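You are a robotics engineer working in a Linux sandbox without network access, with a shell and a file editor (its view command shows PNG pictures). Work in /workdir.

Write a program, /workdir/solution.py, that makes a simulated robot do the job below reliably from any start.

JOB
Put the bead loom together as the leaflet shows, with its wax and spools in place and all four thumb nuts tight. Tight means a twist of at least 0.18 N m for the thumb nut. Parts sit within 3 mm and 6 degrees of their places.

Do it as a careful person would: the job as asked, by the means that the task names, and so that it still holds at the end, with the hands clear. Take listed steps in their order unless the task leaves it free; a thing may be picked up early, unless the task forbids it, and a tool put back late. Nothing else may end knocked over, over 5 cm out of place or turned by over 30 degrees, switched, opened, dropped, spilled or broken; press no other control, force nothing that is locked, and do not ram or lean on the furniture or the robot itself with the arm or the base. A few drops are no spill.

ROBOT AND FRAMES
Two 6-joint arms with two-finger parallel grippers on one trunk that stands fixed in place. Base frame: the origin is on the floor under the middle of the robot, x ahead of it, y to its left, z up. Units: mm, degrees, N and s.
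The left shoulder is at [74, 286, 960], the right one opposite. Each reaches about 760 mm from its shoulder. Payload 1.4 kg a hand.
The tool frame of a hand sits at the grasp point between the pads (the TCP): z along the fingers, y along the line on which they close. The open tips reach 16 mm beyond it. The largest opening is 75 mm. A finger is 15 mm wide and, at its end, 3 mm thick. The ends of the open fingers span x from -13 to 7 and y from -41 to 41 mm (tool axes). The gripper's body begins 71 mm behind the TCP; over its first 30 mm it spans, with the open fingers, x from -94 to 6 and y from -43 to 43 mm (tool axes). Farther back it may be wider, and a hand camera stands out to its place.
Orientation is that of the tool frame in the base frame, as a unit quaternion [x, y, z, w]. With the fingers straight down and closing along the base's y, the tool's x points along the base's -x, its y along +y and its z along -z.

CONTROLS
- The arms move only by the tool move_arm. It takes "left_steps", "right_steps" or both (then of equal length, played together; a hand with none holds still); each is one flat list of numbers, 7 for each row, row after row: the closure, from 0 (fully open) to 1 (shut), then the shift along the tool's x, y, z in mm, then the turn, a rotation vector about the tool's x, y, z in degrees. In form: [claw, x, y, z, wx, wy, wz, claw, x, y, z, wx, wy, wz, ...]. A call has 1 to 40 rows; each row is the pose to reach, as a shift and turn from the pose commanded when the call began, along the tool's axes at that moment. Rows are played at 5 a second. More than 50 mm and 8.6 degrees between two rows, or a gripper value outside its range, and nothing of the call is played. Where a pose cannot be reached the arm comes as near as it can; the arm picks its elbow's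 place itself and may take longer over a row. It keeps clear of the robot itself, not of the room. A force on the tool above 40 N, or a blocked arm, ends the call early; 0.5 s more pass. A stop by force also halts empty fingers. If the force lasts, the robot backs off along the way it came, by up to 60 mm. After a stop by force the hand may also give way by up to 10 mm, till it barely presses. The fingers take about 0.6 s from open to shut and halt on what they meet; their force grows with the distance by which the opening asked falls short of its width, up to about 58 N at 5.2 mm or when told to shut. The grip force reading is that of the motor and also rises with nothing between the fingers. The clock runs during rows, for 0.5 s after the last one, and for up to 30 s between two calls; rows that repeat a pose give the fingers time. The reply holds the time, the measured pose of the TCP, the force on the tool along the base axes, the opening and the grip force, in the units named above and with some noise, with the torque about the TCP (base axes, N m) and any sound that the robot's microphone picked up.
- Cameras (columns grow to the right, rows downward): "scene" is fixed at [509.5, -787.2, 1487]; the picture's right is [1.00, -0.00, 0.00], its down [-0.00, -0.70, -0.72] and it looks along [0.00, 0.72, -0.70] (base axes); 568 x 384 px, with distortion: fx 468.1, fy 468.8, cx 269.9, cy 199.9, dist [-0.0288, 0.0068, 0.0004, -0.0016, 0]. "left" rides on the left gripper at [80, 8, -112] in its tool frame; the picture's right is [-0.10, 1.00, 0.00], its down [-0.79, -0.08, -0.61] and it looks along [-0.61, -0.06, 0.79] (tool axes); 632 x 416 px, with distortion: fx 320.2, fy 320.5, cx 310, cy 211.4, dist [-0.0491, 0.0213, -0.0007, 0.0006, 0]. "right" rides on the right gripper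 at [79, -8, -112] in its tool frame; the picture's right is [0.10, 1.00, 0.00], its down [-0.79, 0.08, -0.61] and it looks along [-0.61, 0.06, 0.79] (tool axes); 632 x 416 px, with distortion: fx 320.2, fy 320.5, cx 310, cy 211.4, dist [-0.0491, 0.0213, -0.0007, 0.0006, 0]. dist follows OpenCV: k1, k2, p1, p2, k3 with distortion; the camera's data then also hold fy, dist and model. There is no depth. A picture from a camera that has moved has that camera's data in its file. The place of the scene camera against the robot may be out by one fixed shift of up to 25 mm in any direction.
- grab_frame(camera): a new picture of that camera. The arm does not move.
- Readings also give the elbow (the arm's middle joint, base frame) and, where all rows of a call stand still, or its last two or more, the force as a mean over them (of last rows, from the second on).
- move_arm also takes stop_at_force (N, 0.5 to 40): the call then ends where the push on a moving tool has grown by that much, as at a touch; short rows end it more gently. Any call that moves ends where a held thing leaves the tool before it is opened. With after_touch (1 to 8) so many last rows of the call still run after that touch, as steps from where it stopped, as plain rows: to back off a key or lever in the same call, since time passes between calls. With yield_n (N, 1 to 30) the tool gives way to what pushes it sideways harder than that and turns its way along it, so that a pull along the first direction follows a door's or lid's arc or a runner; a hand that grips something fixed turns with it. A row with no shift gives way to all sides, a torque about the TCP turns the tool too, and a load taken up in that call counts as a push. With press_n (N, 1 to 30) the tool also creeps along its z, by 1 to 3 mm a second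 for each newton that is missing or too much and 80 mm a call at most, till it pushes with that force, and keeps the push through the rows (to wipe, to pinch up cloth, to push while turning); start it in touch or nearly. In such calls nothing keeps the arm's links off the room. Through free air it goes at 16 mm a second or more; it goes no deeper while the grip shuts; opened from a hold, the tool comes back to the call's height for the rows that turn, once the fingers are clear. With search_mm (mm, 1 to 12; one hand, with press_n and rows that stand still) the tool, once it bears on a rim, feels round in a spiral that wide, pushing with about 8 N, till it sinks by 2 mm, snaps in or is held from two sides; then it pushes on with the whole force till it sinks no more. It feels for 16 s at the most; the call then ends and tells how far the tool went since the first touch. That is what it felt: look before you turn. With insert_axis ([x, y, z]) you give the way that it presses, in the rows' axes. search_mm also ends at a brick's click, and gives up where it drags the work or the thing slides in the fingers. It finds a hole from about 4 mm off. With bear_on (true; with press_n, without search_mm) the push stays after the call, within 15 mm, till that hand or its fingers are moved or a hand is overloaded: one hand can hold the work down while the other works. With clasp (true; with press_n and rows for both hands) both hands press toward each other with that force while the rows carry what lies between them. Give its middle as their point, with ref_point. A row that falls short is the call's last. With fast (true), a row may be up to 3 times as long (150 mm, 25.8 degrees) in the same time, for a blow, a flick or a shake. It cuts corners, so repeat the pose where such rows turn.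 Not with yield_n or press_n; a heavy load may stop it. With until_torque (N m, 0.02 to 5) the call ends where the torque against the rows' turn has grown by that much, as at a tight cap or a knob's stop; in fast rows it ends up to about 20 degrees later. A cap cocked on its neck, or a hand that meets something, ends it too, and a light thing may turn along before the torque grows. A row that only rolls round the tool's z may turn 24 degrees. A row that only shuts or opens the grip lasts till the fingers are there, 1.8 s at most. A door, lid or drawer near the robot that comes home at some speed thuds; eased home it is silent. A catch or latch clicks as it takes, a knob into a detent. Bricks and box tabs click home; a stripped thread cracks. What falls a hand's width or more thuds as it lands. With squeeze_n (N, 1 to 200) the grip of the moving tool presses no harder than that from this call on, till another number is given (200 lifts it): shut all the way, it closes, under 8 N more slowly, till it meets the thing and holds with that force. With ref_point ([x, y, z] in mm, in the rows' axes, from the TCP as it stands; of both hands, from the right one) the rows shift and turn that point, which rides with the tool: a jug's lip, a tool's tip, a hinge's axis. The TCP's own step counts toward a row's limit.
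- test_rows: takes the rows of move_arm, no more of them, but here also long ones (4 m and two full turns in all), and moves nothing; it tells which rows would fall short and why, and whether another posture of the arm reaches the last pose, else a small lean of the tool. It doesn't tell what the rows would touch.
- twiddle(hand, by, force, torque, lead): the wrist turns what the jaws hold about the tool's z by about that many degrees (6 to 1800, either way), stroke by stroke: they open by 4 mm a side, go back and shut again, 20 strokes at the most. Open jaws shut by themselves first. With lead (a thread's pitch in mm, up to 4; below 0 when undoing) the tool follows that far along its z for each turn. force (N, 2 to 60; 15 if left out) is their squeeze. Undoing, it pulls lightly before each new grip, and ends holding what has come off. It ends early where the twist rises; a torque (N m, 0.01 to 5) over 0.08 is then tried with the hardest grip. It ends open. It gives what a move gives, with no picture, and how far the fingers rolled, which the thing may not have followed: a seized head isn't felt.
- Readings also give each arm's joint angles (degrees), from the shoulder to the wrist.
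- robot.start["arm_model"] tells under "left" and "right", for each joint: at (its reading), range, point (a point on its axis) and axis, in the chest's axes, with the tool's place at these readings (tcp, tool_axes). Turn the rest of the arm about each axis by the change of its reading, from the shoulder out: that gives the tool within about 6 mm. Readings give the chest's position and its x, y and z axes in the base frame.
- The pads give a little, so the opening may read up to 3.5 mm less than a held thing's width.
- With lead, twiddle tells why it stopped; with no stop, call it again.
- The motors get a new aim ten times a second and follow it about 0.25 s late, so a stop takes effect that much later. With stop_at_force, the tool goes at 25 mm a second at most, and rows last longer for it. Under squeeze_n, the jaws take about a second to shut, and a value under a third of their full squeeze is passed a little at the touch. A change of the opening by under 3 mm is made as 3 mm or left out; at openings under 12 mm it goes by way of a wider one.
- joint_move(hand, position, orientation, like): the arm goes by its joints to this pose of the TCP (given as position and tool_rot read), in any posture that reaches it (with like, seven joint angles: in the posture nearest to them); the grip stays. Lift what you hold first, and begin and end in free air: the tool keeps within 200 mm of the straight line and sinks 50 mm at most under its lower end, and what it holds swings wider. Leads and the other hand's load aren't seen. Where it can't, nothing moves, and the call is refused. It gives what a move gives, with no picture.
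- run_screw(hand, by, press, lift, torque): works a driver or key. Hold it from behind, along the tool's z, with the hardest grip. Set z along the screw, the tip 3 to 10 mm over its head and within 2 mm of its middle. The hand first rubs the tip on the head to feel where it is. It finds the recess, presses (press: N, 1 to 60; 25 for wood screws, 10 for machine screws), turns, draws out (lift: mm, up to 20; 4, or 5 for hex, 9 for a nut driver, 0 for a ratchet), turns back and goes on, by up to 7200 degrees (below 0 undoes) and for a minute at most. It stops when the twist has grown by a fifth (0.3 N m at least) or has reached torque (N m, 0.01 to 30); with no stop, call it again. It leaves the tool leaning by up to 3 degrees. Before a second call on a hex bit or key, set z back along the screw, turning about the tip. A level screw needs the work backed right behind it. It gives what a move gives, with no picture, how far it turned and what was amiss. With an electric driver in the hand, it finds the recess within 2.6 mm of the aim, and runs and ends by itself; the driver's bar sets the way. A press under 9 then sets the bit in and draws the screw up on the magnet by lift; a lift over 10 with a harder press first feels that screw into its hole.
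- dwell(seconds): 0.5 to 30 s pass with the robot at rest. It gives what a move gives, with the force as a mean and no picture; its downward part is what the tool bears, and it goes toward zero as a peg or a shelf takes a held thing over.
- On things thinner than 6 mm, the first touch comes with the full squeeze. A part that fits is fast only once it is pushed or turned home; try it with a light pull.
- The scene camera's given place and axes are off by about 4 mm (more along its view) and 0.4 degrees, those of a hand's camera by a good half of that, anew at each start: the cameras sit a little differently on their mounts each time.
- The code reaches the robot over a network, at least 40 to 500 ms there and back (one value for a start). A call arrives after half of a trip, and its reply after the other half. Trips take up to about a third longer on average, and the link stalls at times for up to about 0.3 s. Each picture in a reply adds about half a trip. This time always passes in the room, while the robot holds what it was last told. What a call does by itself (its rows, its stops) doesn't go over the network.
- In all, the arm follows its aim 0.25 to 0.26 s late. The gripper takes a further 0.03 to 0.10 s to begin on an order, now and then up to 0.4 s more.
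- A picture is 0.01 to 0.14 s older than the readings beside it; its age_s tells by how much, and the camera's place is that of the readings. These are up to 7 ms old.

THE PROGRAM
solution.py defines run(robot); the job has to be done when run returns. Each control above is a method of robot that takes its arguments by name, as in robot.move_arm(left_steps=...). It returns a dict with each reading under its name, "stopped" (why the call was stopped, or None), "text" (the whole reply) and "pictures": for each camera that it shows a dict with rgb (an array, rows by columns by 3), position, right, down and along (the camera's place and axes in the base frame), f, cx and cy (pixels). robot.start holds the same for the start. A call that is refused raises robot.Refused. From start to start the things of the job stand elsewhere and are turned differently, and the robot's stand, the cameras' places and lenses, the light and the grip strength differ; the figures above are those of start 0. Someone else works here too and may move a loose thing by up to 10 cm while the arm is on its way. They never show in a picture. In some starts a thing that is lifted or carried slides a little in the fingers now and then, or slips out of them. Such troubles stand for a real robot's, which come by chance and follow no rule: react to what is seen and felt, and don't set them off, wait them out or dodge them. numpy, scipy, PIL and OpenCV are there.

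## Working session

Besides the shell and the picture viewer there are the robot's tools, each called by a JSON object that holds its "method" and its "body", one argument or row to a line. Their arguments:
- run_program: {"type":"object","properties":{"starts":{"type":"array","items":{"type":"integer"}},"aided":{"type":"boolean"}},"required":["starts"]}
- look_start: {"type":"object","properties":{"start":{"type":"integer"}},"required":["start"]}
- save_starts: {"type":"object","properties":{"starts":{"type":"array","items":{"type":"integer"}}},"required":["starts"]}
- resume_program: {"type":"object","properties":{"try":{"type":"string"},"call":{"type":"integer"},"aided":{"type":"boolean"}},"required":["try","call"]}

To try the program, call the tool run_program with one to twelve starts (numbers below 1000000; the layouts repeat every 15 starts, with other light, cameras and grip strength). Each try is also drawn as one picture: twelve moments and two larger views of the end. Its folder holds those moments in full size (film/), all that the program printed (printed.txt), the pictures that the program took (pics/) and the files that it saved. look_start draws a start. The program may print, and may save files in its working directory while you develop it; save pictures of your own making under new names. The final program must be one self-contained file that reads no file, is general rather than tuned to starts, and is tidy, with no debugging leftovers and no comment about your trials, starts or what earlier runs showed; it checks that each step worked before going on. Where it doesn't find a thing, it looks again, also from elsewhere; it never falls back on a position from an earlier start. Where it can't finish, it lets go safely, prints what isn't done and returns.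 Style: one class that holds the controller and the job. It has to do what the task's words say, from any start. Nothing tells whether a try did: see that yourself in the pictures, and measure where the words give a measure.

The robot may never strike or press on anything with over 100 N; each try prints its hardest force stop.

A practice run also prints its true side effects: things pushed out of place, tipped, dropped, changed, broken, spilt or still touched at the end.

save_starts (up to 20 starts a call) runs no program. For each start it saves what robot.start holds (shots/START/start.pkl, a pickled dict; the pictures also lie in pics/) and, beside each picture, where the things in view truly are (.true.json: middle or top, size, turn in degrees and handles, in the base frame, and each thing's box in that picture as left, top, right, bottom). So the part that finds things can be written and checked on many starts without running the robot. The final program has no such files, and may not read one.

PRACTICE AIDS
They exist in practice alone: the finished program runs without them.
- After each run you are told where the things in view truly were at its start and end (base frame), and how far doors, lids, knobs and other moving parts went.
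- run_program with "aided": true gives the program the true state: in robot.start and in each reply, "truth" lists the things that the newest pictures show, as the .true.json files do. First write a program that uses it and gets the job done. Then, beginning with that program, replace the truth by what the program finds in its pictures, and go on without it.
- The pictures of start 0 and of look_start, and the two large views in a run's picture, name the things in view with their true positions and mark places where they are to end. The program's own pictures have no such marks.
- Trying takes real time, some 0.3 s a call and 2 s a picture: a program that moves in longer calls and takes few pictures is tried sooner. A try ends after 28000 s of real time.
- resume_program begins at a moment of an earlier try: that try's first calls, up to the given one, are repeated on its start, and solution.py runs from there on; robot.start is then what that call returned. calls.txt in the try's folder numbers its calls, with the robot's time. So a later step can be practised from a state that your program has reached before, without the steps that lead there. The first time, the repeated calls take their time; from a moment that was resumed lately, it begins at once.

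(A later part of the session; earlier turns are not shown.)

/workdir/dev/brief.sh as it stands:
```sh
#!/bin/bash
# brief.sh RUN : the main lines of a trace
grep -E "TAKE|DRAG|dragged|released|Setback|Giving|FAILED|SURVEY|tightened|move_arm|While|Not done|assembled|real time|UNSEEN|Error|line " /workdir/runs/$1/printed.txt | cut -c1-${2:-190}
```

{"method": "run_program", "body": {
  "starts": [4,16,17,18],
  "aided": true
}}

```text
start 4: the program ran to its end; ended at 745 s after 417 calls; force stops 0; side effects: none; picture: runs/024_start4/film.png
truly, at the start (base frame, mm): loom bed middle [404.0, -9.0, 784.0], turned 128.0 degrees; thread wax middle [570.0, -300.0, 750.0], turned 127.0 degrees; warp spool middle [615.0, -386.0, 760.0], turned -62.0 degrees; loom side middle [410.0, 271.0, 763.0], turned 125.0 degrees; warp roller middle [242.0, 235.0, 763.0], turned -37.0 degrees; comb bar middle [614.0, -227.0, 749.0], turned -153.0 degrees; warp spool middle [520.0, -247.0, 760.0], turned -127.0 degrees; loom side middle [664.0, -8.0, 763.0], turned -48.0 degrees; warp roller middle [290.0, 199.0, 763.0], turned -37.0 degrees; comb bar middle [657.0, -134.0, 749.0], turned 49.0 degrees; thumb nut middle [406.0, -214.0, 748.0], turned -85.0 degrees; thumb nut middle [292.0, -82.0, 748.0], turned -37.0 degrees; thumb nut middle [508.0, 108.0, 748.0], turned 175.0 degrees; thumb nut middle [679.0, -303.0, 748.0], turned -132.0 degrees; roller rest middle [265.0, 217.0, 753.0], turned -37.0 degrees
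truly, at the end (base frame, mm): loom bed middle [404.0, -9.0, 784.0], turned 128.0 degrees; thread wax middle [405.0, -9.0, 768.0], turned 171.0 degrees; warp spool middle [374.0, 29.0, 778.0], turned -6.0 degrees; loom side middle [365.0, -41.0, 781.0], turned 128.0 degrees; warp roller middle [332.0, 82.0, 789.0], turned -52.0 degrees; comb bar middle [454.0, -72.0, 813.0], turned -52.0 degrees; warp spool middle [434.0, -48.0, 778.0], turned 59.0 degrees; loom side middle [444.0, 22.0, 781.0], turned -52.0 degrees; warp roller middle [477.0, -103.0, 789.0], turned -52.0 degrees; comb bar middle [356.0, 53.0, 813.0], turned 128.0 degrees; thumb nut middle [316.0, 23.0, 829.0], turned -3.0 degrees; thumb nut middle [414.0, -103.0, 829.0], turned 4.0 degrees; thumb nut middle [394.0, 85.0, 829.0], turned 57.0 degrees; thumb nut middle [493.0, -41.0, 829.0], turned 175.0 degrees; sealed bead pot middle [353.0, 651.0, 779.0], turned -45.0 degrees; sealed bead pot middle [424.0, 594.0, 779.0], turned -45.0 degrees

[368 658s]   tightened 2300 ([394.0, 85.0, 829.0], 57.0, 0) PAST SEAT 113.0 bed [([404.0, -9.0, 784.0], 128.0, 0)]
[368 658s] CHECKPOINT nut
[368 658s] TAKE nut right cost 2.5 lean 38 grip [-9.  0. 22.] askew  at [ 679. -304.  740.] -> seat [80. 50.] true ([679.0, -303.0, 748.0], -132.0, 0)
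[375 672s]   reached in 2 nut72 err [ 0.2 -0.7  0.4] elbow 67
[378 676s]     load 0.79/80* 0.81/80 0.80/80  in hand [-0.4  0.  -0.  -0.1  0.5  0. ] rel [319.8 -22.2 -47.7] a2.0 bed None ([674.0, -303.0, 783.0], -132.0, 2)
[378 676s]   taken, width 25.3 ([674.0, -303.0, 783.0], -132.0, 2)
[380 679s]     load 0.69/79 0.72/80* 0.76/81  in hand [-0.7 -0.   0.1 -0.1  0.4 -0. ] rel [ 0.9 -4.5 28. ] a1.2 bed 0.63 ([490.0, -45.0, 858.0], -100.0, 1)
[382 685s]       settled in 2 F [0.9, 0.7, 0.5]
[383 685s]     load 0.74/80* 0.75/80 0.73/80  in hand [-1.3 -0.1  0.3 -0.1  0.6 -0. ] rel [-1.1 -1.4 14.6] a0.6 bed 0.64 ([491.0, -41.0, 845.0], -99.0, 0)
[384 688s]       down shake 0.0 [-0.1  1.8 10.8] a0.2 F [4.0, 3.2, 1.0] ([494.0, -41.0, 842.0], -99.0, 1)
[385 689s]       down shake 0.0 [0.5 0.7 7.6] a0.2 F [-0.1, 1.3, 4.2] ([494.0, -41.0, 839.0], -99.0, 1)
[386 690s]       down shake 0.0 [-0.6 -0.   4.7] a0.3 F [-4.8, -3.2, 0.7] ([493.0, -42.0, 836.0], -99.0, 1)
[387 691s]       down shake 0.0 [0.  0.6 2.9] a0.4 F [-0.3, -0.1, 0.9] ([493.0, -41.0, 834.0], -99.0, 1)
[388 692s]       down shake 0.0 [-0.1  0.9  0.6] a0.5 F [0.2, 0.5, 0.2] ([493.0, -41.0, 832.0], -99.0, 0)
[391 695s]   released bed63 nut73 ([493.0, -41.0, 830.0], -99.0, 0) bed [([404.0, -9.0, 784.0], 128.0, 0)]
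[391 695s] CHECKPOINT nut
[391 695s] TIGHTEN ([493.0, -41.0, 830.0], -99.0, 0)
        align 0.47 -> 0.63 [ 0.5 -2.5  0.3 -0.   0.1 -0.1] 744
[395 706s]       settled in 2 F [-2.3, -1.8, -1.2]
[399 711s]   reached in 3 bed60 nut74 err [-0.7 -1.  -3.2] elbow 46
[402 716s]     stroke right rows 14 run free True T [-0.04, 0.05, 0.1] F [9.4, 5.5, -0.1] w 25.8 z 822.7 0.0 ([493.0, -41.0, 830.0], 37.0, 0) [([404.0, -9.0, 784.0], 128.0, 0)]
[406 722s]   reached in 1 bed58 nut74 err [-0.5 -0.9  2.4] elbow 47
[409 728s]     stroke right rows 14 run free True T [-0.17, 0.16, 0.15] F [5.2, 3.4, 2.9] w 25.1 z 822.1 224.0 ([493.0, -41.0, 829.0], 175.0, 0) [([404.0, -9.0, 784.0], 128.0, 0)]
[413 733s]   tightened 2300 ([493.0, -41.0, 829.0], 175.0, 0) PAST SEAT 86.0 bed [([404.0, -9.0, 784.0], 128.0, 0)]
[413 733s] CHECKPOINT nut
[415 738s]       settled in 2 F [-9.3, -5.6, -1.6]
The loom is assembled.
real time 824 cpu 91

start 16: the program ran to its end; ended at 12 s after 3 calls; force stops 1, the hardest at 40 N; side effects: none; picture: runs/024_start16/film.png
truly, at the start (base frame, mm): loom bed middle [460.0, 240.0, 784.0], turned -90.0 degrees; thread wax middle [546.0, 45.0, 750.0], turned -18.0 degrees; warp spool middle [334.0, 98.0, 760.0], turned -72.0 degrees; loom side middle [652.0, 281.0, 763.0], turned 102.0 degrees; warp roller middle [379.0, 563.0, 763.0], turned -78.0 degrees; comb bar middle [425.0, -4.0, 749.0], turned 158.0 degrees; warp spool middle [397.0, -113.0, 760.0], turned -139.0 degrees; loom side middle [620.0, -57.0, 763.0], turned 91.0 degrees; warp roller middle [391.0, 504.0, 763.0], turned -78.0 degrees; comb bar middle [468.0, -208.0, 749.0], turned 103.0 degrees; thumb nut middle [313.0, 378.0, 748.0], turned 86.0 degrees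; thumb nut middle [300.0, 285.0, 748.0], turned -147.0 degrees; thumb nut middle [317.0, 232.0, 748.0], turned -59.0 degrees; thumb nut middle [308.0, -18.0, 748.0], turned -84.0 degrees; roller rest middle [385.0, 534.0, 753.0], turned -78.0 degrees
truly, at the end (base frame, mm): loom bed middle [460.0, 240.0, 784.0], turned -90.0 degrees; thread wax middle [546.0, 45.0, 750.0], turned -18.0 degrees; warp spool middle [334.0, 98.0, 760.0], turned -72.0 degrees; loom side middle [652.0, 281.0, 763.0], turned 102.0 degrees; warp roller middle [379.0, 563.0, 763.0], turned -78.0 degrees; comb bar middle [425.0, -4.0, 749.0], turned 158.0 degrees; warp spool middle [397.0, -113.0, 760.0], turned -139.0 degrees; loom side middle [620.0, -57.0, 763.0], turned 91.0 degrees; warp roller middle [391.0, 504.0, 763.0], turned -78.0 degrees; comb bar middle [468.0, -208.0, 749.0], turned 103.0 degrees; thumb nut middle [313.0, 378.0, 748.0], turned 86.0 degrees; thumb nut middle [300.0, 285.0, 748.0], turned -147.0 degrees; thumb nut middle [317.0, 232.0, 748.0], turned -59.0 degrees; thumb nut middle [308.0, -18.0, 748.0], turned -84.0 degrees; roller rest middle [385.0, 534.0, 753.0], turned -78.0 degrees
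        align 0.49 -> 0.68 [  1.9 -15.5   0.6  -1.4  -0.6  -1.6] 289
      [1] move_arm stopped in row 13 (right hand): the arm was blocked (forearm on something outside); the commanded pose is now the measured one ['the right forearm leant on something, up to 22 N', 'stops so far: 1', 'stopped in row 13 (right hand): the arm was blocked (forearm on something outside); the commanded pose is now the measured one']
Giving up: the arm was stopped on its way.
      [2] move_arm None ['the right forearm leant on something, up to 4 N', 'stops so far: 1']
      [3] move_arm stopped in row 3 (right hand): the force on the tool passed its limit at 40 N (the readings are from after the stop); the commanded pose is now the measured one ['the right forearm leant on something, up to 40 N', 'hardest press of base, trunk or arm so far: 35 N', 'stops so far: 2, the hardest at 40 N', 'stopped in row 3 (right hand): the force on the tool passed its limit at 40 N (the readings are from after the stop); the commanded pose is now the measured one']
While withdrawing: the arm was stopped on its way.
Not done: 1 x wax not in place; 2 x spool not in place; 2 x side not in place; 2 x roller not in place; 2 x comb not in place; 4 x nut not in place; 4 x nut not tight.
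real time 12 cpu 6

start 17: the program ran to its end; ended at 1027 s after 611 calls; force stops 0; side effects: none; picture: runs/024_start17/film.png
truly, at the start (base frame, mm): loom bed middle [453.0, -17.0, 784.0], turned -41.0 degrees; thread wax middle [652.0, -390.0, 750.0], turned 45.0 degrees; warp spool middle [653.0, -100.0, 760.0], turned -63.0 degrees; loom side middle [560.0, 146.0, 763.0], turned 139.0 degrees; warp roller middle [266.0, 207.0, 763.0], turned -39.0 degrees; comb bar middle [706.0, -283.0, 749.0], turned -24.0 degrees; warp spool middle [571.0, -333.0, 760.0], turned 131.0 degrees; loom side middle [620.0, 7.0, 763.0], turned -44.0 degrees; warp roller middle [313.0, 170.0, 763.0], turned -39.0 degrees; comb bar middle [675.0, -223.0, 749.0], turned -45.0 degrees; thumb nut middle [515.0, -228.0, 748.0], turned 165.0 degrees; thumb nut middle [563.0, -256.0, 748.0], turned -68.0 degrees; thumb nut middle [471.0, 145.0, 748.0], turned 71.0 degrees; thumb nut middle [634.0, -342.0, 748.0], turned 143.0 degrees; roller rest middle [289.0, 189.0, 753.0], turned -39.0 degrees; leaflet middle [629.0, 297.0, 873.0], turned -43.0 degrees
truly, at the end (base frame, mm): loom bed middle [453.0, -17.0, 784.0], turned -42.0 degrees; thread wax middle [453.0, -16.0, 768.0], turned 90.0 degrees; warp spool middle [490.0, -49.0, 778.0], turned -53.0 degrees; loom side middle [420.0, -55.0, 781.0], turned 138.0 degrees; warp roller middle [365.0, 61.0, 789.0], turned -42.0 degrees; comb bar middle [393.0, 38.0, 813.0], turned -42.0 degrees; warp spool middle [416.0, 16.0, 778.0], turned 174.0 degrees; loom side middle [487.0, 21.0, 781.0], turned -42.0 degrees; warp roller middle [541.0, -96.0, 789.0], turned -42.0 degrees; comb bar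 middle [513.0, -69.0, 807.0], turned 138.0 degrees; thumb nut middle [360.0, -1.0, 829.0], turned -90.0 degrees; thumb nut middle [479.0, -107.0, 829.0], turned 11.0 degrees; thumb nut middle [426.0, 74.0, 829.0], turned -44.0 degrees; thumb nut middle [546.0, -32.0, 830.0], turned 172.0 degrees; sealed bead pot middle [389.0, 615.0, 779.0], turned -45.0 degrees; sealed bead pot middle [460.0, 559.0, 779.0], turned -45.0 degrees
TAKE nut right cost 2.1 lean 32 grip [-8.  0. 22.] askew  at [ 634. -345.  740.] -> seat [80. 50.] true ([634.0, -342.0, 748.0], 143.0, 0)
        align 0.49 -> 0.71 [-0.3  1.6 -0.4 -0.2 -0.1 -0.4] 60
[573 972s]   reached in 2 nut72 err [ 0.6 -1.4  0.2] elbow 74
[576 976s]     load 0.69/85* 0.70/84 0.73/83  in hand [-0.4 -0.1  1.2 -0.5  0.5 -0. ] rel [ 269.7 -174.5  -46.1] a1.7 bed None ([631.0, -342.0, 786.0], 143.0, 1)
[576 976s]   taken, width 25.8 ([631.0, -342.0, 786.0], 143.0, 1)
[578 979s]     load 0.73/84 0.76/84* 0.76/83  in hand [-1.5 -0.1  1.7 -0.4  0.9 -0. ] rel [ 1.2 -1.5 29.5] a0.8 bed 0.52 ([544.0, -35.0, 860.0], 174.0, 0)
[580 982s]     load 0.75/83* 0.75/83 0.74/82  in hand [-2.  -0.2  1.9 -0.5  1.  -0. ] rel [ 0.5 -3.7 15.9] a0.5 bed 0.53 ([543.0, -35.0, 846.0], 173.0, 1)
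[582 987s]       settled in 2 F [0.5, 1.1, -0.7]
[583 987s]     load 0.75/83* 0.75/83 0.75/83  in hand [-2.4 -0.2  2.1 -0.5  1.1 -0. ] rel [-2.2 -1.8 15. ] a0.5 bed 0.53 ([543.0, -32.0, 845.0], 173.0, 1)
[585 990s]     load 0.73/83* 0.73/83 0.74/83  in hand [-2.6 -0.2  2.2 -0.5  1.2 -0. ] rel [-0.9  1.6 18.8] a0.4 bed 0.54 ([546.0, -30.0, 849.0], 173.0, 2)
[586 992s]       down shake 0.0 [-0.3 -0.  13.8] a0.3 F [0.4, 1.0, 0.0] ([545.0, -31.0, 844.0], 173.0, 1)
[587 993s]       down shake 0.0 [ 0.3  0.6 11.6] a0.5 F [-0.4, -0.2, 1.1] ([546.0, -30.0, 842.0], 173.0, 2)
[588 994s]       down shake 0.0 [0.1 0.8 8.8] a0.5 F [-0.2, 0.4, 2.1] ([546.0, -30.0, 840.0], 173.0, 2)
[589 994s]       down shake 0.0 [ 0.6 -0.8  5.4] a0.4 F [-1.2, -0.4, 0.2] ([545.0, -32.0, 835.0], 173.0, 2)
[590 996s]       down shake 0.0 [ 0.5 -0.6  1.4] a0.4 F [-0.2, 0.5, 1.1] ([546.0, -32.0, 832.0], 173.0, 2)
[591 996s]       down shake 0.0 [ 0.  -0.7 -0. ] a0.4 F [-6.6, -3.1, 0.8] ([546.0, -32.0, 830.0], 172.0, 0)
[594 999s]   released bed55 nut72 ([546.0, -32.0, 830.0], 172.0, 0) bed [([453.0, -17.0, 784.0], -42.0, 0)]
[594 999s] CHECKPOINT nut
[594 999s] TIGHTEN ([546.0, -32.0, 830.0], 172.0, 0)
        align 0.39 -> 0.58 [ 1.8 -2.2  0.9 -0.7 -0.2  0.1] 849
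[598 1008s]       settled in 2 F [3.5, 0.8, 0.4]
        align 0.35 -> 0.57 [-1.9  0.4  0.  -0.2  0.1 -0. ] 843
[600 1010s]   reached in 1 bed51 res80 nut74 err [1.6 0.  1.2] elbow 31
[605 1016s]   reached in 2 bed50 res68 nut77 err [ 0.6 -0.7  2.3] elbow 25
[609 1020s]   tightened 2300 ([546.0, -32.0, 830.0], 172.0, 0) PAST SEAT 0.0 bed [([453.0, -17.0, 784.0], -42.0, 0)]
[609 1020s] CHECKPOINT nut
The loom is assembled.
real time 1085 cpu 157

start 18: the program ran to its end; ended at 781 s after 438 calls; force stops 0; side effects: none; picture: runs/024_start18/film.png
truly, at the start (base frame, mm): loom bed middle [462.0, 23.0, 784.0], turned 132.0 degrees; thread wax middle [494.0, -273.0, 750.0], turned -11.0 degrees; warp spool middle [313.0, -128.0, 760.0], turned 122.0 degrees; loom side middle [444.0, 217.0, 763.0], turned 144.0 degrees; warp roller middle [207.0, 233.0, 763.0], turned -57.0 degrees; comb bar middle [593.0, -210.0, 749.0], turned -35.0 degrees; warp spool middle [720.0, -208.0, 760.0], turned 71.0 degrees; loom side middle [660.0, -16.0, 763.0], turned -44.0 degrees; warp roller middle [240.0, 183.0, 763.0], turned -57.0 degrees; comb bar middle [650.0, -416.0, 749.0], turned -120.0 degrees; thumb nut middle [293.0, 16.0, 748.0], turned 124.0 degrees; thumb nut middle [287.0, -76.0, 748.0], turned 44.0 degrees; thumb nut middle [337.0, -21.0, 748.0], turned 59.0 degrees; thumb nut middle [373.0, -59.0, 748.0], turned 96.0 degrees; roller rest middle [223.0, 209.0, 753.0], turned -57.0 degrees
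truly, at the end (base frame, mm): loom bed middle [463.0, 22.0, 784.0], turned 131.0 degrees; thread wax middle [463.0, 22.0, 768.0], turned 25.0 degrees; warp spool middle [430.0, 60.0, 778.0], turned 145.0 degrees; loom side middle [426.0, -11.0, 781.0], turned 131.0 degrees; warp roller middle [386.0, 111.0, 789.0], turned -49.0 degrees; comb bar middle [411.0, 82.0, 813.0], turned -49.0 degrees; warp spool middle [495.0, -14.0, 778.0], turned 71.0 degrees; loom side middle [501.0, 55.0, 781.0], turned -49.0 degrees; warp roller middle [541.0, -66.0, 789.0], turned -49.0 degrees; comb bar middle [516.0, -38.0, 813.0], turned -49.0 degrees; thumb nut middle [448.0, 116.0, 829.0], turned 30.0 degrees; thumb nut middle [478.0, -71.0, 829.0], turned 116.0 degrees; thumb nut middle [372.0, 50.0, 829.0], turned 137.0 degrees; thumb nut middle [553.0, -5.0, 830.0], turned -97.0 degrees; sealed bead pot middle [354.0, 651.0, 779.0], turned -45.0 degrees; sealed bead pot middle [424.0, 594.0, 779.0], turned -45.0 degrees
], 131.0, 0)]
[387 687s]   reached in 1 bed68 res82 nut69 err [-1.6 -0.3 -0. ] elbow 101
[390 693s]     stroke left rows 15 run free True T [-0.41, -0.15, 0.05] F [-0.5, -0.3, 0.5] w 25.7 z 821.7 232.0 ([372.0, 50.0, 829.0], 137.0, 0) [([463.0, 23.0, 784.0], 131.0, 0)]
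[394 698s]   tightened 2300 ([372.0, 50.0, 829.0], 137.0, 0) PAST SEAT 104.0 bed [([463.0, 23.0, 784.0], 131.0, 0)]
[394 698s] CHECKPOINT nut
[394 698s] TAKE nut right cost 2.1 lean 32 grip [-8.  0. 22.] askew  at [373. -57. 740.] -> seat [80. 50.] true ([373.0, -59.0, 748.0], 96.0, 0)
[401 712s]   reached in 2 bed59 nut70 err [ 0.3  0.4 -0. ] elbow 124
[404 716s]     load 0.69/80* 0.70/80 0.71/79  in hand [-0.4 -0.1  1.1 -0.2  0.4  0. ] rel [ -77.6 -178.   -40.9] a1.2 bed 0.58 ([369.0, -63.0, 789.0], 96.0, 1)
[404 716s]   taken, width 26.0 ([369.0, -63.0, 789.0], 96.0, 1)
[406 720s]     load 0.62/81* 0.63/81 0.64/81  in hand [-0.4 -0.1  1.1 -0.1  0.3  0. ] rel [-2.8 -3.7 28.9] a0.4 bed 0.64 ([548.0, -5.0, 859.0], 118.0, 0)
[408 725s]       settled in 2 F [-1.4, -1.0, -0.4]
[409 725s]     load 0.65/80* 0.65/81 0.66/82  in hand [-0.5 -0.1  1.2 -0.   0.3 -0. ] rel [ 0.6 -1.8 14. ] a0.4 bed 0.62 ([552.0, -7.0, 844.0], 119.0, 0)
[410 728s]       down shake 0.0 [ 0.8  3.4 11.3] a0.7 F [-1.1, -0.9, 1.4] ([556.0, -3.0, 842.0], 119.0, 1)
[411 729s]       down shake 0.0 [-0.1 -0.3  3.4] a0.0 F [2.9, 1.1, 0.2] ([553.0, -5.0, 834.0], 119.0, 1)
[412 730s]       down shake 0.0 [-0.7  0.4 -0.3] a0.4 F [1.0, 0.7, 1.1] ([553.0, -5.0, 830.0], 119.0, 0)
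[415 733s]   released bed66 nut66 ([553.0, -5.0, 830.0], 119.0, 0) bed [([463.0, 22.0, 784.0], 131.0, 0)]
[415 733s] CHECKPOINT nut
[415 733s] TIGHTEN ([553.0, -5.0, 830.0], 119.0, 0)
        align 0.45 -> 0.58 [ 1.3 -1.2 -2.1  0.  -0.2  0.2] 381
[423 752s]   reached in 3 bed61 nut69 err [ 0.4 -0.1 -2. ] elbow 37
[425 756s]     stroke left rows 7 run free True T [0.03, -0.03, 0.09] F [-15.9, 5.7, 0.2] w 25.7 z 823.1 0.0 ([553.0, -5.0, 830.0], 11.0, 0) [([463.0, 22.0, 784.0], 131.0, 0)]
[430 763s]   reached in 3 bed61 nut69 err [-0.5  0.5 -1.7] elbow 38
[432 767s]     stroke left rows 7 run free True T [0.07, -0.12, 0.1] F [-16.4, 6.9, 1.2] w 25.2 z 822.8 108.0 ([553.0, -5.0, 830.0], -97.0, 0) [([463.0, 22.0, 784.0], 131.0, 0)]
[435 770s]   tightened 2300 ([553.0, -5.0, 830.0], -97.0, 0) PAST SEAT -144.0 bed [([463.0, 22.0, 784.0], 131.0, 0)]
[435 770s] CHECKPOINT nut
[437 775s]       settled in 2 F [-3.1, 3.4, 0.2]
The loom is assembled.
real time 822 cpu 104
```

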